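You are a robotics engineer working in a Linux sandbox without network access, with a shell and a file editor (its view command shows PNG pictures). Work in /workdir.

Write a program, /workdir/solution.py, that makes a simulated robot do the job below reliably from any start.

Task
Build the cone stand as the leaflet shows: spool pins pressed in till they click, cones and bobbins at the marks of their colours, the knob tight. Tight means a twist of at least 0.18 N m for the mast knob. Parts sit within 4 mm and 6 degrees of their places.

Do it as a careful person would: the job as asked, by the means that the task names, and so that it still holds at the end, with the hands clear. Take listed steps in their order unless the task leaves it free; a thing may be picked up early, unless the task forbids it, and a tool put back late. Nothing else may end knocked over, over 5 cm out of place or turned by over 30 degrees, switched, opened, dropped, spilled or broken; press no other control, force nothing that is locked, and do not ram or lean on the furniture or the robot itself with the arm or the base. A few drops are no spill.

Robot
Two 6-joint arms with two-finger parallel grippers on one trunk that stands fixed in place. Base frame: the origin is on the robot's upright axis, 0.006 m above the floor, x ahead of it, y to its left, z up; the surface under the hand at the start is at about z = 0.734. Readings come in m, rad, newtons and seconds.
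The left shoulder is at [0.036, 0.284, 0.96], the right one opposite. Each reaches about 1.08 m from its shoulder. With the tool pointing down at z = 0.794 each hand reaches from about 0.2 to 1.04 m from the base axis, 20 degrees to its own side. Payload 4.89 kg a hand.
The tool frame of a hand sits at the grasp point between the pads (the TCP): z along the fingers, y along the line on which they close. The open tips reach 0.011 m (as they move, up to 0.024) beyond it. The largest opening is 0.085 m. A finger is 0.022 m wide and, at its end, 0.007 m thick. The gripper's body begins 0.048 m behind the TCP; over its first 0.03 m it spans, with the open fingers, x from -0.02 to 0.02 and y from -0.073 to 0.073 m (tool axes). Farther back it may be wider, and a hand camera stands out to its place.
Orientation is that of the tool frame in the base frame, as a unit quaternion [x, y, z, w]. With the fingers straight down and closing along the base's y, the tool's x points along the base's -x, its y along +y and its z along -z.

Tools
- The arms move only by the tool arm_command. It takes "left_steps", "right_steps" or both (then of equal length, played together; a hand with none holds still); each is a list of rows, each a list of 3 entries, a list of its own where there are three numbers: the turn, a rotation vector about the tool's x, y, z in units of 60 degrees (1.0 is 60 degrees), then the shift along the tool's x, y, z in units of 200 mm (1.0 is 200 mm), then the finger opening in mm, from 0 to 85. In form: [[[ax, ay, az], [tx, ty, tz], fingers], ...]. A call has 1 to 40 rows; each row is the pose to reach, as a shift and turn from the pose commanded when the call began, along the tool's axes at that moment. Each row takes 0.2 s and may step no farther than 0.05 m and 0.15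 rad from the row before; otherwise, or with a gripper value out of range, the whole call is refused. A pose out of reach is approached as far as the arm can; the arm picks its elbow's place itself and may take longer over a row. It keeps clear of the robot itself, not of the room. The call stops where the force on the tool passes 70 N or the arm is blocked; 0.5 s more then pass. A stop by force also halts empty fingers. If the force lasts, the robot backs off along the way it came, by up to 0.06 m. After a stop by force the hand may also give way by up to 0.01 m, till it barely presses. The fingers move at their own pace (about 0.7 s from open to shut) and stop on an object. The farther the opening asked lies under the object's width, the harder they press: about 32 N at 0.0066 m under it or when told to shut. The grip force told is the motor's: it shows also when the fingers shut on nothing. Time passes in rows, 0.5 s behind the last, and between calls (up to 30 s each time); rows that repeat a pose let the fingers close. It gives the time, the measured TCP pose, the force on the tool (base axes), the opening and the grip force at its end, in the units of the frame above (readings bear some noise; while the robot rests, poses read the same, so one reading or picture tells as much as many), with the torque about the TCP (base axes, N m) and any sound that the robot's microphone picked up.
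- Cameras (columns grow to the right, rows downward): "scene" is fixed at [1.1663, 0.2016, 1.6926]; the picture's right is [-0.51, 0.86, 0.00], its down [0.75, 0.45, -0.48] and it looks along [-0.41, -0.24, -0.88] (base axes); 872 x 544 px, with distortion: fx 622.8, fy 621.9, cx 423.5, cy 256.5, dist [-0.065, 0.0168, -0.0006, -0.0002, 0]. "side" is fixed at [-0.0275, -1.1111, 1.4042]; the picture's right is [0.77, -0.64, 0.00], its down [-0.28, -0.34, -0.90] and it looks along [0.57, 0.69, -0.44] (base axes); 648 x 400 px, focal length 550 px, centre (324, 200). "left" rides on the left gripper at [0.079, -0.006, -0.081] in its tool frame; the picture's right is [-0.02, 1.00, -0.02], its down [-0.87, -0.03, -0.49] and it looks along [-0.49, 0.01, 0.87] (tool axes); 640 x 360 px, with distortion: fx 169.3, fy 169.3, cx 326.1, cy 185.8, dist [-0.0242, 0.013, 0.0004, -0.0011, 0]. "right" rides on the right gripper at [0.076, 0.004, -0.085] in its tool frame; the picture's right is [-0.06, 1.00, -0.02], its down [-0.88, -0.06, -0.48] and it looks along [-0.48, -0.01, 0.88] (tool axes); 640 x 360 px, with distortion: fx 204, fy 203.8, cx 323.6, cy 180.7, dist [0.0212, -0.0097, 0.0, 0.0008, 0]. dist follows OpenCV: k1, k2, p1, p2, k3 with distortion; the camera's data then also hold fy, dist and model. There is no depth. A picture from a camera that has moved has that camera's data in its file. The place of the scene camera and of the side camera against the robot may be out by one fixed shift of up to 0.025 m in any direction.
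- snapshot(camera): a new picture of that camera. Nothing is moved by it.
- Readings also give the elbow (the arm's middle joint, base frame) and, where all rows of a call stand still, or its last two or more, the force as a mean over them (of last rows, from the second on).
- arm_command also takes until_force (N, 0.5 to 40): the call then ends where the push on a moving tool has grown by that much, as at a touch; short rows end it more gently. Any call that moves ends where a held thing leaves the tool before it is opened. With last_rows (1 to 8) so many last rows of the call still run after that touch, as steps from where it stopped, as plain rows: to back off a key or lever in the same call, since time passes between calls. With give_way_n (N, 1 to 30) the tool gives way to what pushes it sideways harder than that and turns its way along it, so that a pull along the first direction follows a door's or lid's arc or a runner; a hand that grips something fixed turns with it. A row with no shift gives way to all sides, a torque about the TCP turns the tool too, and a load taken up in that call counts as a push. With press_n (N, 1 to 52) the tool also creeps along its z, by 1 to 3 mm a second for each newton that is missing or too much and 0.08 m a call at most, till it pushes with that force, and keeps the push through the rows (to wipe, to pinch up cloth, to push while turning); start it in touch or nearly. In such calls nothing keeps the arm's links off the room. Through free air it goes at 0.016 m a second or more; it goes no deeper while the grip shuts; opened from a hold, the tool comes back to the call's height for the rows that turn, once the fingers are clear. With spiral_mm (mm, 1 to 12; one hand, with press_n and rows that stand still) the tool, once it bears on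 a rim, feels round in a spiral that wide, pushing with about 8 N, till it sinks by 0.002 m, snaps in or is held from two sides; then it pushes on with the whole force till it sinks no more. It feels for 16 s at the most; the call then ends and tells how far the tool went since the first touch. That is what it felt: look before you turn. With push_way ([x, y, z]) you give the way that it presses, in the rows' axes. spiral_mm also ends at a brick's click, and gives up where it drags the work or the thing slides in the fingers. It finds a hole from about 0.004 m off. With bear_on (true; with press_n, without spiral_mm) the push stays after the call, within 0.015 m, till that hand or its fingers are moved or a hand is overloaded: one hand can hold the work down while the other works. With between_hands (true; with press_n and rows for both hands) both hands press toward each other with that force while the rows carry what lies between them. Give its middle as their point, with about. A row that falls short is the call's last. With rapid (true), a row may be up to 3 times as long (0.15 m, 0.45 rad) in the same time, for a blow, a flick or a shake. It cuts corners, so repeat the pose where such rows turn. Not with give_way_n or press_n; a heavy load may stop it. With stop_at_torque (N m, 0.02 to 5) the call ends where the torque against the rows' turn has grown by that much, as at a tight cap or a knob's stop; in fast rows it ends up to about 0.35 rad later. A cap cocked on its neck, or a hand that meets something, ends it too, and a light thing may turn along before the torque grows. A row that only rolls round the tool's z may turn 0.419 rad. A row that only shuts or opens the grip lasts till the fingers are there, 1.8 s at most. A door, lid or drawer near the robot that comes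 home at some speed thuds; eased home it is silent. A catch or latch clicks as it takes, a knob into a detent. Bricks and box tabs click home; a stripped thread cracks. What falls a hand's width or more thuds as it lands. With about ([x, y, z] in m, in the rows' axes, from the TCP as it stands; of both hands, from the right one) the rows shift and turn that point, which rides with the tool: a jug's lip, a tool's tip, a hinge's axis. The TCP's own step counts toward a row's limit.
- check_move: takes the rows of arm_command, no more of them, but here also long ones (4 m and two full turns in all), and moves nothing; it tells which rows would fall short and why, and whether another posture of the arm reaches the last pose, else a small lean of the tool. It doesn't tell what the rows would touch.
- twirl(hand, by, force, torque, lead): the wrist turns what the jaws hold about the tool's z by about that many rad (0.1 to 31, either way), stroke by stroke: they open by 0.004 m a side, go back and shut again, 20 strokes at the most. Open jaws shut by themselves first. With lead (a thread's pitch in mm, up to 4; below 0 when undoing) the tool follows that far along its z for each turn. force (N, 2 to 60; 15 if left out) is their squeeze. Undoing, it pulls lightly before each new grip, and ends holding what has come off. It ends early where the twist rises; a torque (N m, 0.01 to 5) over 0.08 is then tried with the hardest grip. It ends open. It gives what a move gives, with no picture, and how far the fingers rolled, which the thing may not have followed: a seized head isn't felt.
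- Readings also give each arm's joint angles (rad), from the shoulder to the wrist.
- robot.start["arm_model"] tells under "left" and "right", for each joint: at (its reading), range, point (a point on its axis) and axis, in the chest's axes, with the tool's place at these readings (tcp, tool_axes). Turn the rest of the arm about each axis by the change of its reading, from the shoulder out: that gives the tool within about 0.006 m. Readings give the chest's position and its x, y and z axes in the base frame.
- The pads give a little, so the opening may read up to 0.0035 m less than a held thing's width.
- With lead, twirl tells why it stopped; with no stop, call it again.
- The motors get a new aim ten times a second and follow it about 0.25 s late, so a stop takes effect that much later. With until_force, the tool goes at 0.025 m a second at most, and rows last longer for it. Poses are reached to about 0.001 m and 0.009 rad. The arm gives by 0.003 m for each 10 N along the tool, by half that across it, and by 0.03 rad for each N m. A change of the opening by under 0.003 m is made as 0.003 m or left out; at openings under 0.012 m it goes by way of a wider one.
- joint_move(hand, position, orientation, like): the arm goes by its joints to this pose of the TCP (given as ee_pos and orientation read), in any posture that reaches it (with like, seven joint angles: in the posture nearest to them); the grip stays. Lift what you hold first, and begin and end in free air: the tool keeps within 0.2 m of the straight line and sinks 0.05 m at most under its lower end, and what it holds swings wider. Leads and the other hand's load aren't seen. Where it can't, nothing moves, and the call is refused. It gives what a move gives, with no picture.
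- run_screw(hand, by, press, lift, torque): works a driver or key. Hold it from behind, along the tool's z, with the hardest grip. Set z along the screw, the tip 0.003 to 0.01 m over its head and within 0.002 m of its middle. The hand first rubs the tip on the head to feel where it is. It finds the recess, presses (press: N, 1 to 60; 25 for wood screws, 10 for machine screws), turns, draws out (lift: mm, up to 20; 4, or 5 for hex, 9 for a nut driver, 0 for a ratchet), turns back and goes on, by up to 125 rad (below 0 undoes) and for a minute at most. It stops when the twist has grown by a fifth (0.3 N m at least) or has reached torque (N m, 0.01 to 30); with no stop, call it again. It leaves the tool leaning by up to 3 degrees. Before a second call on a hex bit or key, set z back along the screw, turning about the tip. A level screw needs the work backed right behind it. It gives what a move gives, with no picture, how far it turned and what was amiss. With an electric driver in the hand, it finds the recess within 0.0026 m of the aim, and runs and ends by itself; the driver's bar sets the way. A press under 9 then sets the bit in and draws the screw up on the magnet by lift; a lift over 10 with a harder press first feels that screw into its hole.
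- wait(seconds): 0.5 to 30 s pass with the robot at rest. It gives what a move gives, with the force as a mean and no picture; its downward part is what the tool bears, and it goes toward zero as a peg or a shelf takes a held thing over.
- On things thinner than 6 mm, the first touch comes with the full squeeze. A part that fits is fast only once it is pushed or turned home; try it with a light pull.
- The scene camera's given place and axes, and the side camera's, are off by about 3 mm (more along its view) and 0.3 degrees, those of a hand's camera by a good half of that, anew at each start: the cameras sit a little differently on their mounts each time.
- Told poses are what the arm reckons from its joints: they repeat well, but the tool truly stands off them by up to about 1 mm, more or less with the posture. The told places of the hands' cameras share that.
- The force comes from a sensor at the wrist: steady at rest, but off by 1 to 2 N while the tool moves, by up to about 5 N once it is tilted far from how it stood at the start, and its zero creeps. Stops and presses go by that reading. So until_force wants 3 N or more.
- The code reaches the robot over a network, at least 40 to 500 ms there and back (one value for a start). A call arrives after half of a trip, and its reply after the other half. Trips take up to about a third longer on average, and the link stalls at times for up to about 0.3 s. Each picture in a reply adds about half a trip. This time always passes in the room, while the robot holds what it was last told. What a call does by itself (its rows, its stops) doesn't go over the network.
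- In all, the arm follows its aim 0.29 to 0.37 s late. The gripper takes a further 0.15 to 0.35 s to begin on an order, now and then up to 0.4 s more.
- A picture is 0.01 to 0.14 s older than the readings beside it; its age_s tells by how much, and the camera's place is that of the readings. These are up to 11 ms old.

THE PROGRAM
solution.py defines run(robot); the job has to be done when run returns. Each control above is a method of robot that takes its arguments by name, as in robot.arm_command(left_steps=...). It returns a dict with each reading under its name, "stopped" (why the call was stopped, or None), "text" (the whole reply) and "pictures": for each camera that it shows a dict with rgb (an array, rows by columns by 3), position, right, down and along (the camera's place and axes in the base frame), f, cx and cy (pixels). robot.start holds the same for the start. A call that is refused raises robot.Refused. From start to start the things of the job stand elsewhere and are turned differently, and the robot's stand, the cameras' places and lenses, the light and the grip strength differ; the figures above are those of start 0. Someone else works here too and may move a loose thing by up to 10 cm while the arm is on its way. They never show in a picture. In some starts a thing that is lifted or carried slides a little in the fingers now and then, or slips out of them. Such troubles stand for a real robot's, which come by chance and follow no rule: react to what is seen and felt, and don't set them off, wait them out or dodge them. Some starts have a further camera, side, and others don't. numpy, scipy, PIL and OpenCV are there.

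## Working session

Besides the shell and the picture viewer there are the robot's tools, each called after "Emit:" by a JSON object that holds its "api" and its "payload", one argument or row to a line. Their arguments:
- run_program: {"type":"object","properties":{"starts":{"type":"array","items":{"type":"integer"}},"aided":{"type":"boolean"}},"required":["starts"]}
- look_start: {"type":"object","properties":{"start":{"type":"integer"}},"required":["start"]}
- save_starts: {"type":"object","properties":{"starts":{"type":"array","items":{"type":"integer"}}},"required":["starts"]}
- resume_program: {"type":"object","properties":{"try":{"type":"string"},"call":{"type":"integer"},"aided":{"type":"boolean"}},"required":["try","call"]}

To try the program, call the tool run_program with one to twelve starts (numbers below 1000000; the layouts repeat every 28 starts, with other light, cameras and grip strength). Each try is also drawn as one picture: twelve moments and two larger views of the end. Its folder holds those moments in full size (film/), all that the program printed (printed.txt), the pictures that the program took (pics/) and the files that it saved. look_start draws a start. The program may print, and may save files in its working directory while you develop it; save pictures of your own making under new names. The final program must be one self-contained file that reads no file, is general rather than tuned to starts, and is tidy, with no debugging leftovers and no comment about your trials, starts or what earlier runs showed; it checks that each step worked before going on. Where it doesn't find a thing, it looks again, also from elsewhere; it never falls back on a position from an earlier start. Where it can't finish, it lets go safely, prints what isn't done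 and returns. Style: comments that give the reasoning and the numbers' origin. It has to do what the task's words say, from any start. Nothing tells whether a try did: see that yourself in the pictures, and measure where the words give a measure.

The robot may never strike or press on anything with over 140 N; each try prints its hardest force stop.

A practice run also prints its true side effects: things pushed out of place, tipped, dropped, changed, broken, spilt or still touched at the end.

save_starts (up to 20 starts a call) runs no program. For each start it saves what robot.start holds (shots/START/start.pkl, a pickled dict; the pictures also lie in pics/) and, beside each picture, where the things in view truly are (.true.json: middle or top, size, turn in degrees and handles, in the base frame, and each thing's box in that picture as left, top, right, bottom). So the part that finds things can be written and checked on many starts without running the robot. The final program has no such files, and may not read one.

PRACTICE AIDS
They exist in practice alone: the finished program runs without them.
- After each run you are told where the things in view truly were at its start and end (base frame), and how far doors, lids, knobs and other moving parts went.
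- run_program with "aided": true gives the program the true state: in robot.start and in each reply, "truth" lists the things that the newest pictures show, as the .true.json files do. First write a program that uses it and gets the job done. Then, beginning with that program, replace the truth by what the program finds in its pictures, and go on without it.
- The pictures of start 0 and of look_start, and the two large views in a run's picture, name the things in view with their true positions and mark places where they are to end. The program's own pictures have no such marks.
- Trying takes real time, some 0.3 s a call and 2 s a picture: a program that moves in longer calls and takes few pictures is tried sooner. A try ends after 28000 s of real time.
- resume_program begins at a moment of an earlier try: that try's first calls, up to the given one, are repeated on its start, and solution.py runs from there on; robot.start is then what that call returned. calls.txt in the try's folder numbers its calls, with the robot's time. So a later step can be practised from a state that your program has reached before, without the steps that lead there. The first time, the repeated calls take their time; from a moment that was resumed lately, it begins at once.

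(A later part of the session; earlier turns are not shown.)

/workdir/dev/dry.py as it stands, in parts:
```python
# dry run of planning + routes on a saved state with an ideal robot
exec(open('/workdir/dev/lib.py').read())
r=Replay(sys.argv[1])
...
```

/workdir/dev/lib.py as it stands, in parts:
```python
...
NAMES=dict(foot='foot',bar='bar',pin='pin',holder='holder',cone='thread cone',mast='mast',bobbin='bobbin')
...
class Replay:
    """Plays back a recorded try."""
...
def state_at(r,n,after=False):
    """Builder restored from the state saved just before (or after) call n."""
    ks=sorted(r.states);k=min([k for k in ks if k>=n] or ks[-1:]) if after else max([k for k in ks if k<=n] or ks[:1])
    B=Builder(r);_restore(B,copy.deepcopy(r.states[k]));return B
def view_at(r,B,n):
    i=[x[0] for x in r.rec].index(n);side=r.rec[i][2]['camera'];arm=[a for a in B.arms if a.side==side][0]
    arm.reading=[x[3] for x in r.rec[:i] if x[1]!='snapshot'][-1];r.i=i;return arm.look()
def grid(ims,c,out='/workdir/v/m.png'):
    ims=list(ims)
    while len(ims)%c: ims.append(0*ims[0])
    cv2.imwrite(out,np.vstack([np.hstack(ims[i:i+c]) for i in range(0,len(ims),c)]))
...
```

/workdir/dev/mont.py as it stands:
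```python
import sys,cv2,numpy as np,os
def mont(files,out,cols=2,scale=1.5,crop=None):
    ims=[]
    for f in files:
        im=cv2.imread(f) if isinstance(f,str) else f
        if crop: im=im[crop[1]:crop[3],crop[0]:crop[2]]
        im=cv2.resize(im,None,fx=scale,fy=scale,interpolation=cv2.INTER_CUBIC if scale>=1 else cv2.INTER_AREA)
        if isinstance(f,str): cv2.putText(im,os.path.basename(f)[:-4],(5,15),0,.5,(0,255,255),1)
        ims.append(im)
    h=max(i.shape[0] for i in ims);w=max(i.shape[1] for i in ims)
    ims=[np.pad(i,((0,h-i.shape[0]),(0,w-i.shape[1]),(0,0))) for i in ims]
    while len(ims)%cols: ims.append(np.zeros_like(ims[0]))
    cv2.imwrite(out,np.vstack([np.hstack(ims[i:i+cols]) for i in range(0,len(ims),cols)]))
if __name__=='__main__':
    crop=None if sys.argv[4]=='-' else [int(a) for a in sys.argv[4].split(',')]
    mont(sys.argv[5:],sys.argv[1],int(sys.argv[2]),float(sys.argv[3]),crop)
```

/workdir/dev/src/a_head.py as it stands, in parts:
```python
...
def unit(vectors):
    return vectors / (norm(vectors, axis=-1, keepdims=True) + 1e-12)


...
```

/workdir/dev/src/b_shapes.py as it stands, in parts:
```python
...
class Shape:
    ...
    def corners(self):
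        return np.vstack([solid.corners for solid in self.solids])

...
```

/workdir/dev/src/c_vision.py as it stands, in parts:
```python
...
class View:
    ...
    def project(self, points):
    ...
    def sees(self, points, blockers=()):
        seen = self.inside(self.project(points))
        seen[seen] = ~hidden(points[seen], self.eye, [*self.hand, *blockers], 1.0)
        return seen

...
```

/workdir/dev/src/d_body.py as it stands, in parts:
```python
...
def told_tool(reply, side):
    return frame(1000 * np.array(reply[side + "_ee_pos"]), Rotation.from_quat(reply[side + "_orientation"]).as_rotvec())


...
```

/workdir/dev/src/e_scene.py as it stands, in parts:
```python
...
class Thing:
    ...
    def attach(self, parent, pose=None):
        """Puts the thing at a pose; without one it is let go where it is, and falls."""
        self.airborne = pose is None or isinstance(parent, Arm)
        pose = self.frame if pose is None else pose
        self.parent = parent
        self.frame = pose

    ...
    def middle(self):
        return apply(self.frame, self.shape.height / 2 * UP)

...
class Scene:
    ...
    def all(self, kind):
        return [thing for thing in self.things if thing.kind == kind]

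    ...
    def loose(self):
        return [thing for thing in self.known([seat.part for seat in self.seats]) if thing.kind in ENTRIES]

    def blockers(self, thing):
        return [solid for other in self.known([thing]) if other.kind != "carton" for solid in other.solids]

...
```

Emit:
{"api": "run_program", "payload": {
  "starts": [101,103,105,107,109,110,113,115,117,119],
  "aided": true
}}

```text
start 101: the program ran to its end; ended at 2620 s after 1020 calls; force stops 0; side effects: none; picture: runs/015_start101/film.png
truly, at the start (base frame, m): cone stand foot middle [0.825, -0.105, 0.762], turned -92.0 degrees; cone holder middle [0.666, -0.277, 0.757], turned 44.0 degrees; thread cone middle [0.76, 0.121, 0.789], turned 178.0 degrees; cone holder middle [0.625, -0.474, 0.757], turned 95.0 degrees; thread cone middle [0.674, 0.144, 0.789], turned -77.0 degrees; cone holder middle [0.71, -0.331, 0.757], turned 155.0 degrees; thread cone middle [0.956, 0.084, 0.789], turned -20.0 degrees; cone holder middle [0.761, -0.458, 0.757], turned 172.0 degrees; thread cone middle [0.84, 0.144, 0.789], turned 30.0 degrees; wound bobbin middle [0.617, -0.06, 0.746], turned -8.0 degrees; wound bobbin middle [0.734, 0.037, 0.746], turned 5.0 degrees; guide mast middle [0.937, -0.459, 0.838], turned 89.0 degrees; thread guide bar middle [0.935, 0.332, 0.746], turned -39.0 degrees; spool pin middle [0.939, -0.296, 0.782], turned 30.0 degrees; spool pin middle [0.939, -0.335, 0.782], turned -101.0 degrees; spool pin middle [0.938, -0.374, 0.782], turned 137.0 degrees
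truly, at the end (base frame, m): cone stand foot middle [0.825, -0.105, 0.762], turned -92.0 degrees; cone holder middle [0.819, -0.219, 0.787], turned 13.0 degrees; thread cone middle [0.822, -0.143, 0.803], turned -155.0 degrees; cone holder middle [0.625, -0.474, 0.757], turned 95.0 degrees; thread cone middle [0.82, -0.219, 0.822], turned -167.0 degrees; cone holder middle [0.642, -0.15, 0.757], turned -173.0 degrees; thread cone middle [0.867, 0.251, 0.789], turned -124.0 degrees; cone holder middle [0.767, -0.449, 0.757], turned 165.0 degrees; thread cone middle [0.742, 0.201, 0.789], turned 44.0 degrees; wound bobbin middle [0.775, -0.028, 0.76], turned 6.0 degrees; wound bobbin middle [0.77, -0.179, 0.76], turned 138.0 degrees; guide mast middle [0.823, -0.104, 0.776], turned 87.0 degrees; thread guide bar middle [0.805, 0.234, 0.75], turned -16.0 degrees; spool pin middle [0.82, -0.219, 0.791], turned 31.0 degrees; spool pin middle [0.764, -0.25, 0.758], turned 73.0 degrees; spool pin middle [0.872, -0.248, 0.758], turned 34.0 degrees
GIVEUP pin pin
GIVEUP holder
GIVEUP holder
GIVEUP red cone
GIVEUP yellow cone
GIVEUP bar
GIVEUP knob
Stopped: the knob does not get home; it ends -10 mm above its seat
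Not done: green cone not placed, blue cone not placed, holder not placed, holder not placed, knob not placed

start 103: the program ran to its end; ended at 1789 s after 689 calls; force stops 0; side effects: none; picture: runs/015_start103/film.png
truly, at the start (base frame, m): cone stand foot middle [0.903, -0.084, 0.756], turned -88.0 degrees; cone holder middle [0.752, -0.189, 0.752], turned 121.0 degrees; thread cone middle [0.761, 0.062, 0.784], turned -123.0 degrees; cone holder middle [0.65, -0.41, 0.752], turned 179.0 degrees; thread cone middle [0.873, 0.181, 0.784], turned 95.0 degrees; cone holder middle [1.004, -0.437, 0.752], turned -1.0 degrees; thread cone middle [0.693, 0.159, 0.784], turned -146.0 degrees; cone holder middle [0.83, -0.601, 0.752], turned -24.0 degrees; thread cone middle [0.988, 0.165, 0.784], turned -98.0 degrees; wound bobbin middle [0.77, -0.01, 0.741], turned 29.0 degrees; wound bobbin middle [0.734, -0.081, 0.741], turned -177.0 degrees; guide mast middle [0.8, -0.458, 0.833], turned 115.0 degrees; thread guide bar middle [0.625, 0.012, 0.741], turned -100.0 degrees; spool pin middle [0.79, -0.303, 0.777], turned -88.0 degrees; spool pin middle [0.797, -0.342, 0.777], turned 114.0 degrees; spool pin middle [0.804, -0.381, 0.777], turned 129.0 degrees
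truly, at the end (base frame, m): cone stand foot middle [0.875, -0.113, 0.756], turned -97.0 degrees; cone holder middle [0.886, 0.002, 0.781], turned 101.0 degrees; thread cone middle [0.886, 0.002, 0.817], turned -129.0 degrees; cone holder middle [0.878, -0.075, 0.781], turned 67.0 degrees; thread cone middle [0.879, -0.075, 0.817], turned -152.0 degrees; cone holder middle [1.004, -0.437, 0.752], turned -1.0 degrees; thread cone middle [0.699, -0.151, 0.784], turned -162.0 degrees; cone holder middle [0.891, -0.547, 0.753], turned 63.0 degrees; thread cone middle [0.988, 0.165, 0.784], turned -98.0 degrees; wound bobbin middle [0.832, -0.03, 0.754], turned 0.0 degrees; wound bobbin middle [0.814, -0.182, 0.754], turned -122.0 degrees; guide mast middle [0.945, -0.009, 0.757], turned 15.0 degrees; thread guide bar middle [0.625, 0.012, 0.741], turned -100.0 degrees; spool pin middle [0.886, 0.003, 0.788], turned 52.0 degrees; spool pin middle [0.878, -0.074, 0.785], turned -174.0 degrees; spool pin middle [0.869, -0.15, 0.785], turned -158.0 degrees
GIVEUP pin
GIVEUP holder
GIVEUP green cone
GIVEUP mast
Stopped: no hand can get at the next mast or its place
Not done: mast not placed, blue cone not placed, bar not placed, holder not placed, knob not placed

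start 105: the program ran to its end; ended at 1351 s after 525 calls; force stops 0; side effects: none; picture: runs/015_start105/film.png
truly, at the start (base frame, m): cone stand foot middle [0.871, -0.201, 0.753], turned -128.0 degrees; cone holder middle [0.66, -0.116, 0.748], turned 160.0 degrees; thread cone middle [0.993, -0.005, 0.78], turned 27.0 degrees; cone holder middle [0.767, -0.517, 0.748], turned 174.0 degrees; thread cone middle [0.81, 0.066, 0.78], turned -78.0 degrees; cone holder middle [0.722, -0.336, 0.748], turned -60.0 degrees; thread cone middle [0.711, 0.129, 0.78], turned -86.0 degrees; cone holder middle [0.639, -0.418, 0.748], turned -99.0 degrees; thread cone middle [0.909, 0.108, 0.78], turned -139.0 degrees; wound bobbin middle [0.658, -0.249, 0.737], turned 176.0 degrees; wound bobbin middle [0.648, -0.001, 0.737], turned 144.0 degrees; guide mast middle [0.845, -0.577, 0.829], turned 63.0 degrees; thread guide bar middle [0.957, 0.287, 0.743], turned 74.0 degrees; spool pin middle [0.92, -0.431, 0.773], turned -72.0 degrees; spool pin middle [0.902, -0.466, 0.773], turned -81.0 degrees; spool pin middle [0.884, -0.501, 0.773], turned -3.0 degrees
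truly, at the end (base frame, m): cone stand foot middle [0.871, -0.201, 0.753], turned -128.0 degrees; cone holder middle [0.94, -0.109, 0.778], turned 152.0 degrees; thread cone middle [0.94, -0.11, 0.814], turned 64.0 degrees; cone holder middle [0.846, -0.229, 0.778], turned -164.0 degrees; thread cone middle [0.845, -0.229, 0.814], turned -86.0 degrees; cone holder middle [0.722, -0.336, 0.748], turned -60.0 degrees; thread cone middle [0.798, -0.29, 0.814], turned -109.0 degrees; cone holder middle [0.798, -0.29, 0.778], turned -76.0 degrees; thread cone middle [0.909, 0.108, 0.78], turned -139.0 degrees; wound bobbin middle [0.876, -0.108, 0.751], turned -176.0 degrees; wound bobbin middle [0.782, -0.228, 0.751], turned -30.0 degrees; guide mast middle [0.912, -0.233, 0.838], turned 52.0 degrees; thread guide bar middle [0.957, 0.287, 0.743], turned 74.0 degrees; spool pin middle [0.94, -0.109, 0.782], turned 65.0 degrees; spool pin middle [0.798, -0.289, 0.782], turned -137.0 degrees; spool pin middle [0.891, -0.369, 0.735], turned -174.0 degrees
GIVEUP pin
GIVEUP mast
Stopped: no hand can get at the next mast or its place
Not done: mast not placed, blue cone not placed, bar not placed, holder not placed, knob not placed

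start 107: the program ran to its end; ended at 1406 s after 548 calls; force stops 0; side effects: none; picture: runs/015_start107/film.png
truly, at the start (base frame, m): cone stand foot middle [0.813, -0.221, 0.76], turned 80.0 degrees; cone holder middle [0.826, -0.567, 0.755], turned -93.0 degrees; thread cone middle [0.876, 0.108, 0.789], turned 15.0 degrees; cone holder middle [0.792, -0.654, 0.755], turned 140.0 degrees; thread cone middle [0.682, 0.041, 0.789], turned -108.0 degrees; cone holder middle [0.678, -0.437, 0.755], turned 140.0 degrees; thread cone middle [0.951, -0.013, 0.789], turned 98.0 degrees; cone holder middle [0.943, -0.231, 0.755], turned 173.0 degrees; thread cone middle [0.828, 0.024, 0.789], turned -109.0 degrees; wound bobbin middle [0.663, -0.101, 0.743], turned -112.0 degrees; wound bobbin middle [0.658, -0.139, 0.743], turned -36.0 degrees; guide mast middle [0.94, -0.549, 0.842], turned 99.0 degrees; thread guide bar middle [0.736, 0.274, 0.746], turned 121.0 degrees; spool pin middle [0.913, -0.374, 0.781], turned -73.0 degrees; spool pin middle [0.919, -0.416, 0.781], turned 131.0 degrees; spool pin middle [0.926, -0.458, 0.781], turned 56.0 degrees
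truly, at the end (base frame, m): cone stand foot middle [0.813, -0.221, 0.76], turned 80.0 degrees; cone holder middle [0.808, -0.261, 0.787], turned -41.0 degrees; thread cone middle [0.793, -0.343, 0.825], turned 130.0 degrees; cone holder middle [0.794, -0.343, 0.787], turned -172.0 degrees; thread cone middle [0.808, -0.261, 0.825], turned -88.0 degrees; cone holder middle [0.837, -0.098, 0.787], turned 164.0 degrees; thread cone middle [0.837, -0.098, 0.825], turned 73.0 degrees; cone holder middle [0.943, -0.231, 0.755], turned 173.0 degrees; thread cone middle [0.657, 0.222, 0.789], turned -124.0 degrees; wound bobbin middle [0.856, -0.313, 0.757], turned -157.0 degrees; wound bobbin middle [0.884, -0.149, 0.757], turned -51.0 degrees; guide mast middle [0.945, -0.284, 0.749], turned 121.0 degrees; thread guide bar middle [0.736, 0.274, 0.746], turned 121.0 degrees; spool pin middle [0.809, -0.262, 0.791], turned -62.0 degrees; spool pin middle [0.794, -0.343, 0.791], turned -158.0 degrees; spool pin middle [0.837, -0.099, 0.791], turned 157.0 degrees
GIVEUP pin
GIVEUP mast
Stopped: the mast is not where it was
Not done: mast not placed, blue cone not placed, bar not placed, holder not placed, knob not placed

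start 109: the program ran to its end; ended at 1792 s after 741 calls; force stops 0; side effects: none; picture: runs/015_start109/film.png
truly, at the start (base frame, m): cone stand foot middle [0.826, -0.018, 0.769], turned 163.0 degrees; cone holder middle [0.961, -0.398, 0.764], turned 58.0 degrees; thread cone middle [0.765, 0.14, 0.797], turned -153.0 degrees; cone holder middle [0.634, -0.177, 0.764], turned -108.0 degrees; thread cone middle [0.61, 0.256, 0.797], turned 19.0 degrees; cone holder middle [0.863, -0.241, 0.764], turned 79.0 degrees; thread cone middle [0.846, 0.244, 0.797], turned -86.0 degrees; cone holder middle [0.656, -0.287, 0.764], turned 66.0 degrees; thread cone middle [0.686, 0.149, 0.797], turned 65.0 degrees; wound bobbin middle [0.61, -0.027, 0.752], turned -43.0 degrees; wound bobbin middle [0.629, 0.096, 0.752], turned -21.0 degrees; guide mast middle [0.825, -0.501, 0.847], turned 96.0 degrees; thread guide bar middle [0.737, 0.425, 0.752], turned -158.0 degrees; spool pin middle [0.806, -0.333, 0.789], turned -72.0 degrees; spool pin middle [0.811, -0.373, 0.789], turned 129.0 degrees; spool pin middle [0.815, -0.413, 0.789], turned -151.0 degrees
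truly, at the end (base frame, m): cone stand foot middle [0.826, -0.018, 0.769], turned 163.0 degrees; cone holder middle [0.789, -0.004, 0.794], turned -169.0 degrees; thread cone middle [0.941, -0.048, 0.839], turned -153.0 degrees; cone holder middle [0.719, -0.102, 0.765], turned 100.0 degrees; thread cone middle [0.866, -0.028, 0.831], turned -77.0 degrees; cone holder middle [0.866, -0.028, 0.794], turned 93.0 degrees; thread cone middle [0.789, -0.004, 0.831], turned -103.0 degrees; cone holder middle [0.941, -0.05, 0.802], turned 109.0 degrees; thread cone middle [0.686, 0.149, 0.797], turned 65.0 degrees; wound bobbin middle [0.918, 0.011, 0.767], turned -11.0 degrees; wound bobbin middle [0.767, 0.058, 0.767], turned 10.0 degrees; guide mast middle [0.81, -0.07, 0.857], turned 163.0 degrees; thread guide bar middle [0.811, -0.07, 0.934], turned 163.0 degrees; spool pin middle [0.923, -0.096, 0.772], turned -75.0 degrees; spool pin middle [0.941, -0.05, 0.799], turned -78.0 degrees; spool pin middle [0.865, -0.027, 0.799], turned -54.0 degrees
GIVEUP pin
GIVEUP holder
Not done: blue cone not placed, holder not placed, knob not driven home

start 110: the program ran to its end; ended at 3648 s after 1153 calls; force stops 0; side effects: wj mast is still touched; picture: runs/015_start110/film.png
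truly, at the start (base frame, m): cone stand foot middle [0.832, 0.035, 0.758], turned -80.0 degrees; cone holder middle [0.765, -0.289, 0.753], turned 104.0 degrees; thread cone middle [0.696, 0.193, 0.786], turned 27.0 degrees; cone holder middle [0.691, 0.023, 0.753], turned -125.0 degrees; thread cone middle [1.003, 0.254, 0.786], turned 147.0 degrees; cone holder middle [0.857, -0.184, 0.753], turned 20.0 degrees; thread cone middle [0.892, 0.243, 0.786], turned 1.0 degrees; cone holder middle [1.058, -0.342, 0.753], turned 62.0 degrees; thread cone middle [0.728, 0.288, 0.786], turned -106.0 degrees; wound bobbin middle [0.639, 0.141, 0.741], turned 32.0 degrees; wound bobbin middle [0.809, 0.286, 0.741], turned -100.0 degrees; guide mast middle [0.916, -0.398, 0.837], turned 91.0 degrees; thread guide bar middle [0.823, 0.534, 0.741], turned 26.0 degrees; spool pin middle [0.944, -0.218, 0.779], turned -157.0 degrees; spool pin middle [0.941, -0.259, 0.779], turned 36.0 degrees; spool pin middle [0.939, -0.3, 0.779], turned 119.0 degrees
truly, at the end (base frame, m): cone stand foot middle [0.832, 0.035, 0.758], turned -80.0 degrees; cone holder middle [0.836, -0.005, 0.784], turned 160.0 degrees; thread cone middle [0.824, 0.074, 0.821], turned -110.0 degrees; cone holder middle [0.739, -0.248, 0.753], turned -154.0 degrees; thread cone middle [1.052, 0.32, 0.759], turned 144.0 degrees; cone holder middle [0.823, 0.074, 0.784], turned -2.0 degrees; thread cone middle [0.814, 0.328, 0.786], turned 2.0 degrees; cone holder middle [1.058, -0.342, 0.753], turned 62.0 degrees; thread cone middle [0.639, 0.127, 0.786], turned -125.0 degrees; wound bobbin middle [0.763, 0.104, 0.756], turned 118.0 degrees; wound bobbin middle [0.791, -0.053, 0.756], turned -150.0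 degrees; guide mast middle [0.886, 0.044, 0.911], turned 100.0 degrees; thread guide bar middle [0.823, 0.534, 0.741], turned 26.0 degrees; spool pin middle [0.81, 0.153, 0.788], turned -131.0 degrees; spool pin middle [0.85, 0.161, 0.763], turned 127.0 degrees; spool pin middle [0.836, -0.005, 0.788], turned 147.0 degrees
GIVEUP pin
GIVEUP pin
GIVEUP yellow cone
Setback: there is no room to set the mast down
Setback: there is no room to set the mast down
Setback: there is no room to set the mast down
Setback: there is no room to set the mast down
Setback: there is no room to set the mast down
Stopped: there is no room to set the mast down
Setback: there is no room to set the mast down
Setback: there is no room to set the mast down
Setback: there is no room to set the mast down
Stopped: there is no room to set the mast down
Not done: mast not placed, green cone not placed, blue cone not placed, bar not placed, holder not placed, holder not placed, knob not placed

start 113: the program ran to its end; ended at 1230 s after 434 calls; force stops 0; side effects: wj pin2 was dropped, not set down; picture: runs/015_start113/film.png
truly, at the start (base frame, m): cone stand foot middle [0.874, -0.081, 0.758], turned -55.0 degrees; cone holder middle [0.697, -0.258, 0.754], turned -95.0 degrees; thread cone middle [0.943, 0.201, 0.785], turned -90.0 degrees; cone holder middle [0.702, -0.467, 0.754], turned -53.0 degrees; thread cone middle [0.674, 0.129, 0.785], turned -98.0 degrees; cone holder middle [0.659, -0.352, 0.754], turned 13.0 degrees; thread cone middle [0.834, 0.135, 0.785], turned -102.0 degrees; cone holder middle [0.778, -0.337, 0.754], turned -115.0 degrees; thread cone middle [0.838, 0.242, 0.785], turned 95.0 degrees; wound bobbin middle [0.662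, -0.032, 0.743], turned 162.0 degrees; wound bobbin middle [0.727, -0.145, 0.743], turned -164.0 degrees; guide mast middle [1.005, -0.484, 0.833], turned 113.0 degrees; thread guide bar middle [0.765, 0.392, 0.743], turned -164.0 degrees; spool pin middle [0.942, -0.335, 0.778], turned -167.0 degrees; spool pin middle [0.957, -0.371, 0.778], turned -52.0 degrees; spool pin middle [0.972, -0.407, 0.778], turned -166.0 degrees
truly, at the end (base frame, m): cone stand foot middle [0.874, -0.081, 0.758], turned -55.0 degrees; cone holder middle [0.893, -0.113, 0.783], turned -104.0 degrees; thread cone middle [0.85, -0.059, 0.813], turned -116.0 degrees; cone holder middle [0.937, -0.174, 0.783], turned -47.0 degrees; thread cone middle [0.893, -0.113, 0.818], turned -153.0 degrees; cone holder middle [0.659, -0.352, 0.754], turned 13.0 degrees; thread cone middle [0.937, -0.174, 0.818], turned -129.0 degrees; cone holder middle [0.846, -0.101, 0.767], turned -124.0 degrees; thread cone middle [0.838, 0.242, 0.785], turned 95.0 degrees; wound bobbin middle [0.788, -0.05, 0.756], turned -178.0 degrees; wound bobbin middle [0.874, -0.172, 0.756], turned -175.0 degrees; guide mast middle [1.085, -0.369, 0.742], turned 106.0 degrees; thread guide bar middle [0.765, 0.392, 0.743], turned -164.0 degrees; spool pin middle [0.937, -0.175, 0.787], turned -95.0 degrees; spool pin middle [0.894, -0.113, 0.787], turned 20.0 degrees; spool pin middle [0.876, -0.072, 0.754], turned 0.0 degrees
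GIVEUP pin
GIVEUP holder
GIVEUP mast
Stopped: no hand can get at the next mast or its place
Not done: mast not placed, blue cone not placed, bar not placed, holder not placed, knob not placed

start 115: the program ran to its end; ended at 2333 s after 872 calls; force stops 0; side effects: wj bobbin pink was dropped, not set down; picture: runs/015_start115/film.png
truly, at the start (base frame, m): cone stand foot middle [0.867, 0.028, 0.771], turned -91.0 degrees; cone holder middle [0.74, 0.035, 0.766], turned 28.0 degrees; thread cone middle [0.642, 0.23, 0.799], turned -173.0 degrees; cone holder middle [1.077, -0.271, 0.766], turned 173.0 degrees; thread cone middle [0.847, 0.305, 0.799], turned -8.0 degrees; cone holder middle [0.716, -0.313, 0.766], turned 107.0 degrees; thread cone middle [0.917, 0.234, 0.799], turned -88.0 degrees; cone holder middle [0.652, -0.22, 0.766], turned -128.0 degrees; thread cone middle [0.728, 0.176, 0.799], turned -167.0 degrees; wound bobbin middle [0.686, 0.12, 0.754], turned -155.0 degrees; wound bobbin middle [0.63, -0.025, 0.754], turned 176.0 degrees; guide mast middle [0.908, -0.336, 0.85], turned 129.0 degrees; thread guide bar middle [0.68, 0.452, 0.762], turned 40.0 degrees; spool pin middle [0.801, -0.204, 0.792], turned 65.0 degrees; spool pin middle [0.827, -0.236, 0.792], turned -31.0 degrees; spool pin middle [0.852, -0.268, 0.792], turned 103.0 degrees
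truly, at the end (base frame, m): cone stand foot middle [0.867, 0.028, 0.771], turned -91.0 degrees; cone holder middle [0.631, -0.037, 0.766], turned 14.0 degrees; thread cone middle [0.864, -0.011, 0.834], turned 38.0 degrees; cone holder middle [1.077, -0.271, 0.766], turned 173.0 degrees; thread cone middle [0.847, 0.305, 0.799], turned -8.0 degrees; cone holder middle [0.864, -0.012, 0.797], turned 127.0 degrees; thread cone middle [0.905, 0.438, 0.799], turned -72.0 degrees; cone holder middle [0.681, -0.237, 0.766], turned -129.0 degrees; thread cone middle [0.705, 0.314, 0.799], turned -152.0 degrees; wound bobbin middle [0.812, 0.109, 0.769], turned -81.0 degrees; wound bobbin middle [0.809, -0.051, 0.769], turned 163.0 degrees; guide mast middle [0.982, 0.114, 0.753], turned 0.0 degrees; thread guide bar middle [0.704, 0.383, 0.764], turned 26.0 degrees; spool pin middle [0.872, 0.044, 0.767], turned -37.0 degrees; spool pin middle [0.906, 0.027, 0.767], turned 177.0 degrees; spool pin middle [0.864, -0.011, 0.801], turned 169.0 degrees
GIVEUP bar
GIVEUP pin
GIVEUP pin
GIVEUP pin
GIVEUP holder
GIVEUP mast
Stopped: no hand can get at the next mast or its place
Not done: mast not placed, yellow cone not placed, green cone not placed, blue cone not placed, holder not placed, holder not placed, holder not placed, knob not placed

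start 117: the program ran to its end; ended at 3162 s after 1160 calls; force stops 0; side effects: wj guide was dropped, not set down; picture: runs/015_start117/film.png
truly, at the start (base frame, m): cone stand foot middle [0.831, -0.01, 0.764], turned -108.0 degrees; cone holder middle [0.683, -0.166, 0.759], turned -79.0 degrees; thread cone middle [0.77, 0.2, 0.791], turned 150.0 degrees; cone holder middle [0.991, -0.264, 0.759], turned -22.0 degrees; thread cone middle [0.898, 0.273, 0.791], turned -81.0 degrees; cone holder middle [0.979, -0.095, 0.759], turned -114.0 degrees; thread cone middle [0.672, 0.259, 0.791], turned -79.0 degrees; cone holder middle [0.712, -0.304, 0.759], turned 128.0 degrees; thread cone middle [0.827, 0.281, 0.791], turned -72.0 degrees; wound bobbin middle [0.703, 0.002, 0.748], turned 53.0 degrees; wound bobbin middle [0.701, 0.046, 0.748], turned 16.0 degrees; guide mast middle [0.794, -0.376, 0.839], turned 38.0 degrees; thread guide bar middle [0.905, 0.436, 0.75], turned -16.0 degrees; spool pin middle [0.92, -0.277, 0.783], turned 153.0 degrees; spool pin middle [0.89, -0.301, 0.783], turned -121.0 degrees; spool pin middle [0.86, -0.324, 0.783], turned -128.0 degrees
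truly, at the end (base frame, m): cone stand foot middle [0.831, -0.01, 0.764], turned -108.0 degrees; cone holder middle [0.672, 0.024, 0.759], turned -78.0 degrees; thread cone middle [0.847, 0.2, 0.791], turned 119.0 degrees; cone holder middle [1.012, -0.396, 0.759], turned -78.0 degrees; thread cone middle [0.817, -0.046, 0.831], turned -100.0 degrees; cone holder middle [0.972, -0.375, 0.761], turned -78.0 degrees; thread cone middle [0.672, 0.259, 0.791], turned -79.0 degrees; cone holder middle [0.817, -0.045, 0.796], turned 138.0 degrees; thread cone middle [0.827, 0.281, 0.791], turned -72.0 degrees; wound bobbin middle [0.749, 0.047, 0.752], turned 165.0 degrees; wound bobbin middle [0.758, -0.064, 0.762], turned 44.0 degrees; guide mast middle [0.88, -0.026, 0.847], turned -109.0 degrees; thread guide bar middle [0.828, 0.167, 0.758], turned -32.0 degrees; spool pin middle [0.817, -0.045, 0.792], turned 160.0 degrees; spool pin middle [0.794, -0.116, 0.793], turned -100.0 degrees; spool pin middle [0.818, 0.001, 0.768], turned 167.0 degrees
GIVEUP holder
GIVEUP pin pin
GIVEUP holder
GIVEUP holder
GIVEUP red cone
GIVEUP bar
GIVEUP knob
Stopped: no hand can get at the next knob or its place
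Not done: green cone not placed, blue cone not placed, holder not placed, knob not placed

start 119: the program ran to its end; ended at 1708 s after 692 calls; force stops 0; side effects: none; picture: runs/015_start119/film.png
truly, at the start (base frame, m): cone stand foot middle [0.811, 0.034, 0.752], turned -91.0 degrees; cone holder middle [0.679, 0.222, 0.748], turned -35.0 degrees; thread cone middle [0.624, 0.333, 0.778], turned 21.0 degrees; cone holder middle [0.707, -0.151, 0.748], turned 129.0 degrees; thread cone middle [0.704, 0.314, 0.778], turned -1.0 degrees; cone holder middle [0.783, -0.203, 0.748], turned -48.0 degrees; thread cone middle [0.812, 0.342, 0.778], turned -51.0 degrees; cone holder middle [0.714, -0.281, 0.748], turned 95.0 degrees; thread cone middle [0.906, 0.305, 0.778], turned -87.0 degrees; wound bobbin middle [0.58, 0.212, 0.737], turned -146.0 degrees; wound bobbin middle [0.652, 0.075, 0.737], turned 26.0 degrees; guide mast middle [0.996, -0.341, 0.824], turned 132.0 degrees; thread guide bar middle [0.81, 0.454, 0.745], turned 175.0 degrees; spool pin middle [0.892, -0.226, 0.771], turned -11.0 degrees; spool pin middle [0.917, -0.253, 0.771], turned 139.0 degrees; spool pin middle [0.942, -0.281, 0.771], turned -8.0 degrees
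truly, at the end (base frame, m): cone stand foot middle [0.811, 0.034, 0.752], turned -91.0 degrees; cone holder middle [0.679, 0.222, 0.748], turned -35.0 degrees; thread cone middle [0.808, -0.003, 0.81], turned 110.0 degrees; cone holder middle [0.808, -0.003, 0.776], turned 151.0 degrees; thread cone middle [0.704, 0.314, 0.778], turned -1.0 degrees; cone holder middle [0.783, -0.203, 0.748], turned -48.0 degrees; thread cone middle [0.812, 0.342, 0.778], turned -51.0 degrees; cone holder middle [0.714, -0.281, 0.748], turned 95.0 degrees; thread cone middle [0.906, 0.305, 0.778], turned -87.0 degrees; wound bobbin middle [0.762, 0.108, 0.75], turned -162.0 degrees; wound bobbin middle [0.758, -0.038, 0.75], turned 22.0 degrees; guide mast middle [0.861, 0.032, 0.833], turned 89.0 degrees; thread guide bar middle [0.909, 0.177, 0.747], turned -127.0 degrees; spool pin middle [0.834, 0.023, 0.748], turned 16.0 degrees; spool pin middle [1.04, 0.319, 0.735], turned -146.0 degrees; spool pin middle [0.843, 0.134, 0.748], turned -6.0 degrees
GIVEUP pin
GIVEUP pin
GIVEUP pin
GIVEUP bar
Not done: yellow cone not placed, green cone not placed, blue cone not placed, holder not placed, holder not placed, holder not placed, knob not driven home
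```

```bash
cd /workdir; cat > dev/drops.py <<'EOF'
# drops.py RUNGLOB [kinds]: what became of each dropped part
import sys,glob,re,pickle,numpy as np
AB=[('not to be seen in','unseated'),('not to be seen','unseen'),('not where it was','moved'),('no hand can get','noreach'),('met something','met'),('shut to','width'),('does not get home','jam'),('does not meet','noboss'),('not click','noclick'),('slipped','slip'),('cannot be brought','held'),('no room','noroom'),('clear way','noway')]
for d in sorted(glob.glob('/workdir/runs/'+sys.argv[1])):
    L=open(d+'/log.txt').read().split('\n');cur=None;out=[]
    for l in L:
        m=re.match(r'\[(\d+) \d+s\] +(.*)',l)
        if not m: continue
        n,t=int(m[1]),m[2]
        if t.startswith('DROP'):
            kind=re.search('bobbin|pin |holder|cone|mast|bar|knob',t)[0].strip();z=t.split()[-1].strip(']') or t.split()[-2]
            cur=[f'{d[-3:]} {n} {kind} h{float(z):.0f}:'];out.append((kind,cur))
        elif cur:
            if t.startswith('things'):
                e=re.search(kind+r' (LOST|\[(.*?)\]( tilt (\d+))?)',t)
                if e: cur.append('L' if e[1]=='LOST' else 'e%.0f/t%s'%(np.linalg.norm(np.array(e[2].split(),float)),e[4]) if e[4] else 'F')
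            elif t.startswith('SETBACK') and len(cur)>1: cur.append(next((b for a,b in AB if a in t),t[:30]))
            elif t.startswith('MOVE'): cur.append('%s%s%d'%(re.search('bobbin|pin |holder|cone|mast|bar|knob|foot',t)[0][:3].upper(),'>t' if '-> None' in t else '',n))
            elif t.startswith('confirm') and kind in t: cur.append('OK');cur=None
            elif t.startswith('GIVEUP'): cur.append('GIVEUP');cur=None
    for k,c in out:
        if len(sys.argv)<3 or k in sys.argv[2:]: print(' '.join(c[:11]+c[11:][-1:]))
EOF
for k in bobbin knob holder cone; do python dev/drops.py '015*' $k; done
```

```text
101 73 bobbin h64: e1/t180 BOB83 OK
103 57 bobbin h39: e36/t0 BOB67 OK
103 84 bobbin h64: e1/t0 BOB94 moved e1/t0 BOB103 OK
105 68 bobbin h64: e6/t90 BOB78 jam unseated e1/t0 BOB144 OK
107 69 bobbin h69: e1/t0 BOB79 OK
109 60 bobbin h66: e1/t180 BOB70 OK
109 90 bobbin h97: e1/t0 PIN100
115 72 bobbin h125: e1/t0 PIN82
117 71 bobbin h40: e4/t90 BOB81 width e4/t90 BOB94 width e6/t90 BOB109 width e62/t90 PIN135
119 58 bobbin h39: e1/t0 BOB68 OK
101 953 knob h43: F KNO963 jam jam KNO981 jam jam KNO999 jam jam GIVEUP
103 208 knob h43: F KNO>t218 noreach noreach noreach noreach noreach PIN259 width noreach GIVEUP
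107 285 knob h45: F noreach noreach noreach PIN313 moved PIN322 width PIN336 width GIVEUP
109 352 knob h44: F noreach noreach PIN374 moved PIN383 width noreach PIN402 moved GIVEUP
117 1002 knob h227: L F noreach F noreach F noreach L F KNO1088 GIVEUP
119 670 knob h43: F KNO680 OK
101 568 holder h67: e0/t0 HOL578 held held GIVEUP
103 280 holder h97: L L unseen e11/t26 HOL322 moved e6/t26 HOL334 OK
103 422 holder h217: L L unseen L L unseen GIVEUP
107 349 holder h70: e1/t0 HOL359
107 365 holder h137: e3/t5 HOL375 OK
109 412 holder h67: e1/t0 HOL422 unseated e1/t2 HOL440 held held HOL450 held held GIVEUP
109 466 holder h133: L e1/t0 HOL502 OK
110 275 holder h188: e1/t0 KNO>t285 moved noreach noreach PIN334 moved e1/t0 PIN344 moved GIVEUP
113 247 holder h127: L L unseen L L unseen GIVEUP
115 704 holder h133: e1/t0 HOL714 unseated e0/t3 HOL732 held held
115 738 holder h68: e1/t0 HOL748 held held GIVEUP
117 322 holder h96: L e311/t0 HOL>t359
117 365 holder h62: e1/t0 HOL>t375 met e1/t0 HOL>t386 jam jam jam jam jam GIVEUP
101 417 cone h140: e1/t0 noreach CON>t461 moved CON>t472 CON>t482
101 488 cone h109: e1/t0 noreach noreach noreach PIN516 width PIN529 width noreach GIVEUP
109 533 cone h113: e1/t0 CON543 OK
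109 561 cone h140: e1/t94 CON572 OK
110 393 cone h142: e1/t94 CON403
110 409 cone h226: e4/t94 CON>t419 CON429 OK
119 497 cone h153: e8/t94 CON507 width e31/t94 CON522 moved e2/t94 CON532 OK
```

```bash
cd /workdir; for k in pin mast bar; do python dev/drops.py '015*' $k; done
```

```text
101 100 pin h95: e107/t0 PIN138 width e105/t0 PIN>t151 width e86/t0 PIN165 width e172/t0 OK
101 208 pin h95: e90/t0 PIN244 moved e172/t0 PIN253 width e173/t0 PIN270 width e101/t0 PIN327
101 333 pin h124: e43/t0 PIN369 OK
103 165 pin h95: e214/t0 KNO>t202
105 194 pin h94: e172/t90 PIN231
105 237 pin h95: e95/t90 PIN273 moved e175/t90 moved OK
107 138 pin h102: e183/t0 CON>t174 moved e61/t0 PIN195 width e60/t0 CON>t210 CON>t220 noreach KNO>t278
109 107 pin h98: L e326/t0 PIN172 width e360/t0 PIN186
109 193 pin h99: L e14/t0 PIN257 OK
109 293 pin h128: e137/t0 PIN329 OK
110 101 pin h158: e91/t0 PIN>t141 width e98/t0 PIN154
110 162 pin h157: e46/t107 PIN>t200 width e2/t90 PIN213 slip SETBACK the right arm was stop e11/t105 PIN235 moved GIVEUP
113 126 pin h154: e115/t69 PIN163 OK
115 89 pin h97: e180/t105 PIN126
115 132 pin h97: L e448/t0 PIN196 width e425/t0 PIN210 OK
115 230 pin h97: e197/t1 CON>t267 moved e101/t103 HOL>t287 CON>t297 noreach e840/t1 e289/t103 PIN323 BAR>t373
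117 142 pin h93: e133/t1 PIN179 width e134/t1 PIN192 width e91/t1 PIN206 width e92/t1 OK
119 97 pin h91: e81/t90 PIN134 width e83/t90 PIN150 width e79/t90 PIN165 width e5/t90 PIN181
119 189 pin h122: L e491/t0 PIN253
119 259 pin h120: e76/t90 PIN297 width GIVEUP
101 734 mast h185: L e4/t0 MAS796 moved OK
103 620 mast h186: e182/t90 noreach e184/t90 noreach e184/t90 noreach e152/t90 noreach e151/t90 noreach GIVEUP
105 429 mast h187: e224/t0 noreach e229/t0 noreach e231/t0 noreach L e388/t0 noreach e625/t0 GIVEUP
107 460 mast h288: e439/t95 MAS497 moved e479/t95 MAS506 moved e634/t95 MAS515 moved e604/t95 GIVEUP
109 614 mast h191: e91/t0 MAS651 moved e4/t0 MAS660 OK
110 546 mast h253: e158/t0 HOL>t583 noreach e164/t0 noreach L e383/t0 noreach e252/t0 noreach noroom
113 363 mast h184: e16/t90 noreach e16/t90 noreach e250/t90 noreach e249/t90 noreach e226/t90 noreach GIVEUP
115 779 mast h281: e354/t90 MAS817 moved e580/t90 MAS827 moved e684/t90 MAS840 moved e769/t90 GIVEUP
101 852 bar h130: L L unseen L L unseen GIVEUP
109 678 bar h204: e1/t0 BAR715 OK
115 379 bar h56: L L unseen L L unseen GIVEUP
117 830 bar h226: L e329/t104 noreach L e333/t104 noreach L e340/t104 noreach L GIVEUP
119 568 bar h220: L L unseen L L unseen GIVEUP
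```

```bash
cd /workdir; export OMP_NUM_THREADS=1; cat >> dev/lib.py <<'EOF'
def drop_cases(pattern):
    """(run, call of the slip, kind, truth or None, extra overview calls, close calls)"""
    out=[]
    for d in sorted(glob.glob('/workdir/runs/'+pattern)):
        d=os.path.basename(d);L=open(f'/workdir/runs/{d}/log.txt').read();r=Replay(d)
        for m in re.finditer(r'\[(\d+) \d+s\] SETBACK the (.*) slipped.*\n(.*)',L):
            n=int(m[1]);kind=m[2].split()[-1];ns=[k for k in r.files if k>n];extra=ns[:12] if 'EXTRA' in m[3] else [];close=ns[len(extra):len(extra)+3]
            k=max(k for k in r.states if k<n);sel=lambda i:[u for u in r.rec[i][3].get('truth') or [] if NAMES.get(kind,'?') in u['name']]
            new=[u for u in sel(close[0]-1) if all(norm(np.array(u['centre'])-w['centre'])>.0015 for w in sel(k-1))] if close else []
            later=[u for u in sel(close[-1]-1)] if new else []
            drift=min(norm(np.array(u['centre'])-new[0]['centre']) for u in later)*1e3 if new else 0
            out.append(dict(run=d,n=n,name=m[2],kind=kind,truth=new[0] if new else None,extra=extra,close=close,state=k,drift=drift))
    return out
def drop_scene(c):
    """Builder as it was right after the slip."""
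    r=Replay(c['run']);B=state_at(r,c['state']);S=B.scene;kw,o=r.rec[c['n']-1][2:];sd='left' if 'left_steps' in kw else 'right'
    g=[x[3] for x in r.rec[c['state']:c['n']] if x[1]!='snapshot' and x[3][sd+'_grasp_force']>10][0]
    part=min([t for t in S.loose() if str(t)==c['name']],key=lambda t:norm(t.middle[:2]-1e3*np.array(g[sd+'_ee_pos'][:2])))
    part.attach(None,told_tool(o,sd)@inv(told_tool(g,sd))@part.frame);part.airborne=part.lost=True
    S.first_views=[view_at(r,B,n) for n in sorted(r.files)[:12]]
    return r,B,part
EOF
python - <<'EOF'
exec(open('/workdir/dev/lib.py').read())
C=drop_cases('015*');pickle.dump(C,open('/tmp/drops.pkl','wb'));ims=[]
print(C[1]['truth'])
for i,c in enumerate(C):
    if c['kind'] in('pin','mast','bar','holder') and c['truth']:
        t=c['truth'];p=1e3*np.array(t['centre'])
        if c['kind']=='holder' and t['tilt']<3: continue
        r,B,part=drop_scene(c);V=[view_at(r,B,n) for n in c['close']+c['extra']];V=[v for v in V if v.sees(p[None],[s for s in B.scene.blockers(part) if s.corners[:,2].max()>790]).all()] or V
        v=min(V,key=lambda v:norm(v.eye-p)+norm((v.eye-p)[:2]));u=v.project(p);h=max(norm(v.project(p+max(part.shape.height*.7,part.shape.radius*1.2,60)*v.camera[:3,0])-u),8)
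        im=cv2.warpAffine(v.rgb[:,:,::-1].copy(),np.array([[85/h,0,85-u[0]*85/h],[0,85/h,85-u[1]*85/h]]),(170,170),flags=cv2.INTER_CUBIC);im=(255*(im/255)**.75).astype(np.uint8)
        cv2.putText(im,'%d d%.0f t%d z%.0f v%.0f'%(i,norm((p-part.middle)[:2]),t['tilt'],p[2]-B.scene.table,c['drift']),(1,11),0,.4,(0,255,255));ims.append((c['kind'],im))
print([(i,c['kind']) for i,c in enumerate(C) if not c['truth']])
grid([x[1] for x in sorted(ims,key=lambda x:x[0])],8)
EOF
```

```text
{'name': 'spool pin', 'centre': [0.827, -0.227, 0.806], 'size': [0.008, 0.008, 0.073], 'yaw': -98.0, 'tilt': 0, 'foot_top_z': [0.77, 0.843]}
[(3, 'pin'), (4, 'cone'), (9, 'knob'), (10, 'bobbin'), (12, 'pin'), (13, 'knob'), (19, 'pin'), (22, 'pin'), (23, 'knob'), (31, 'pin'), (32, 'knob'), (52, 'pin'), (63, 'knob'), (70, 'knob')]
```

View /workdir/v/m.png

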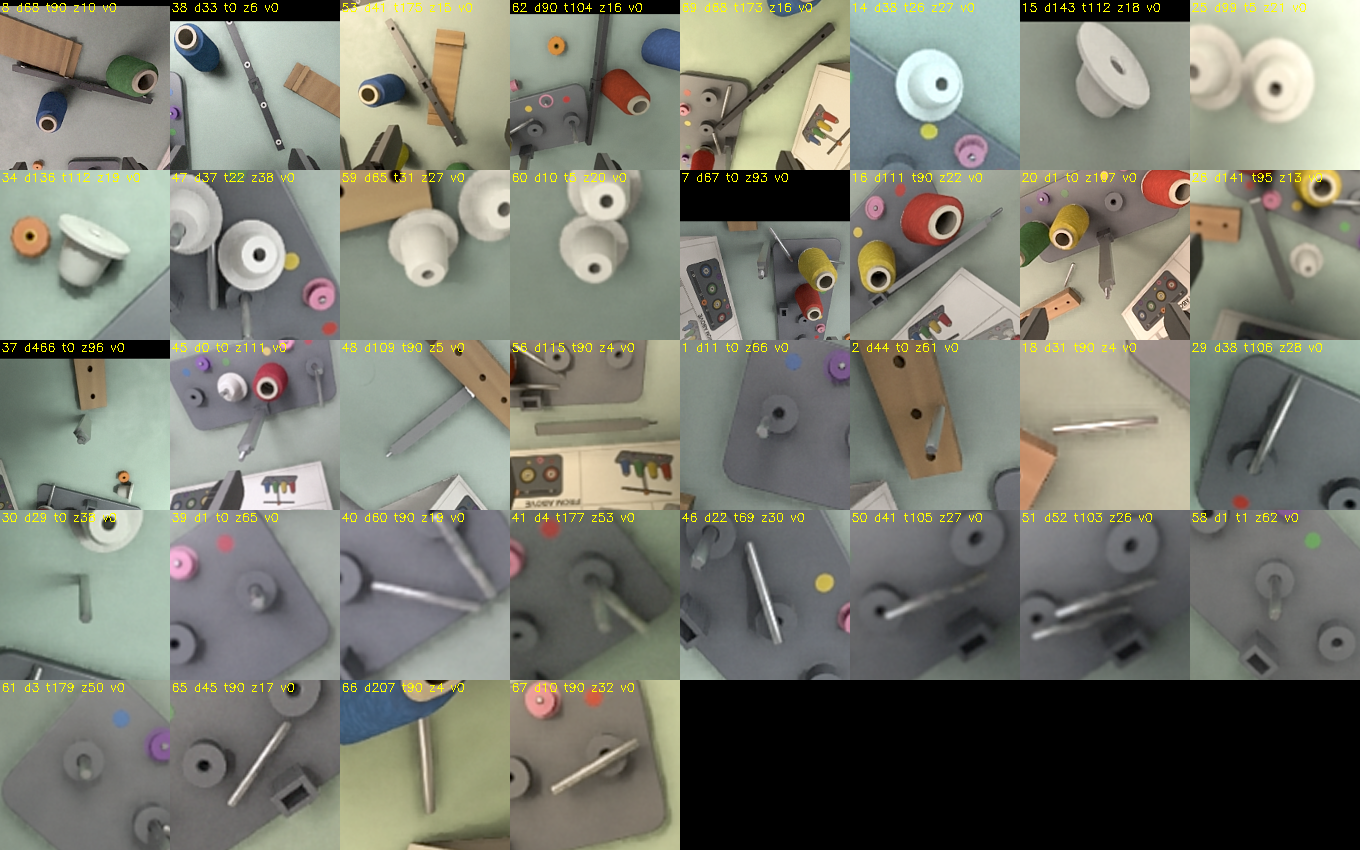

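```bash
cd /workdir; export OMP_NUM_THREADS=1; python - <<'EOF'
exec(open('/workdir/dev/lib.py').read())
C=pickle.load(open('/tmp/drops.pkl','rb'));ims=[]
def change(v,w):
    a,b=(np.sqrt(x.smooth/np.float32(100)+4) for x in (v,w))
    g=np.dstack(np.meshgrid(*map(np.arange,v.size))).astype(np.float32)
    # shift by the told turn between the two pictures
    rays=np.dstack([(g-v.centre)/v.focal,np.ones(g.shape[:2])])@v.camera[:3,:3].T
    P=v.eye+unit(rays)*450;m=(g+w.project(P)-v.project(P)).astype(np.float32)
    b2=cv2.remap(b,m,None,cv2.INTER_LINEAR,borderMode=cv2.BORDER_REPLICATE)
    out=[]
    for x in (b,b2):
        x=x*np.median((a/x)[::4,::4],(0,1));d=norm(a-x,axis=2);out.append(d)
    print('shift',abs(m-g).mean().round(2),'gain',np.median((a/b)[::4,::4],(0,1)),[np.percentile(d,(50,90,99)).round(2) for d in out])
    return out
for i in (1,2,29,39,50,16,34,69):
    c=C[i];r,B,part=drop_scene(c)
    if not c['extra']: continue
    p=1e3*np.array(c['truth']['centre']);V=[view_at(r,B,n) for n in c['extra']];k=min([k for k in range(12) if V[k].sees(p[None])[0]],key=lambda k:norm(V[k].eye-p))
    d=change(V[k],B.scene.first_views[k]);u=tuple(map(float,V[k].project(p)))
    for im in (V[k].rgb[:,:,::-1].copy(),np.dstack([np.clip(d[1]*200,0,255).astype(np.uint8)]*3)):
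        ims.append(cv2.resize(cv2.getRectSubPix(im,(150,110),u),None,fx=2,fy=2))
grid(ims,4)
EOF
```

```text
shift 1.8 gain [0.99 0.99 0.99] [array([0.15, 1.42, 6.17]), array([0.11, 0.58, 4.68])]
shift 0.84 gain [1.02 1.02 1.02] [array([0.12, 0.93, 4.18]), array([0.11, 0.57, 3.28])]
shift 1.0 gain [1.03 1.03 1.03] [array([0.1 , 0.62, 3.17]), array([0.09, 0.38, 1.72])]
shift 1.81 gain [1. 1. 1.] [array([0.11, 0.88, 4.27]), array([0.08, 0.38, 3.33])]
shift 0.98 gain [1.04 1.04 1.04] [array([0.09, 0.45, 3.  ]), array([0.08, 0.34, 1.84])]
shift 0.95 gain [0.97 0.97 0.97] [array([0.23, 2.74, 8.82]), array([0.22, 2.62, 8.82])]
shift 1.18 gain [0.99 0.99 0.99] [array([0.13, 1.59, 8.16]), array([0.1 , 1.17, 8.88])]
```

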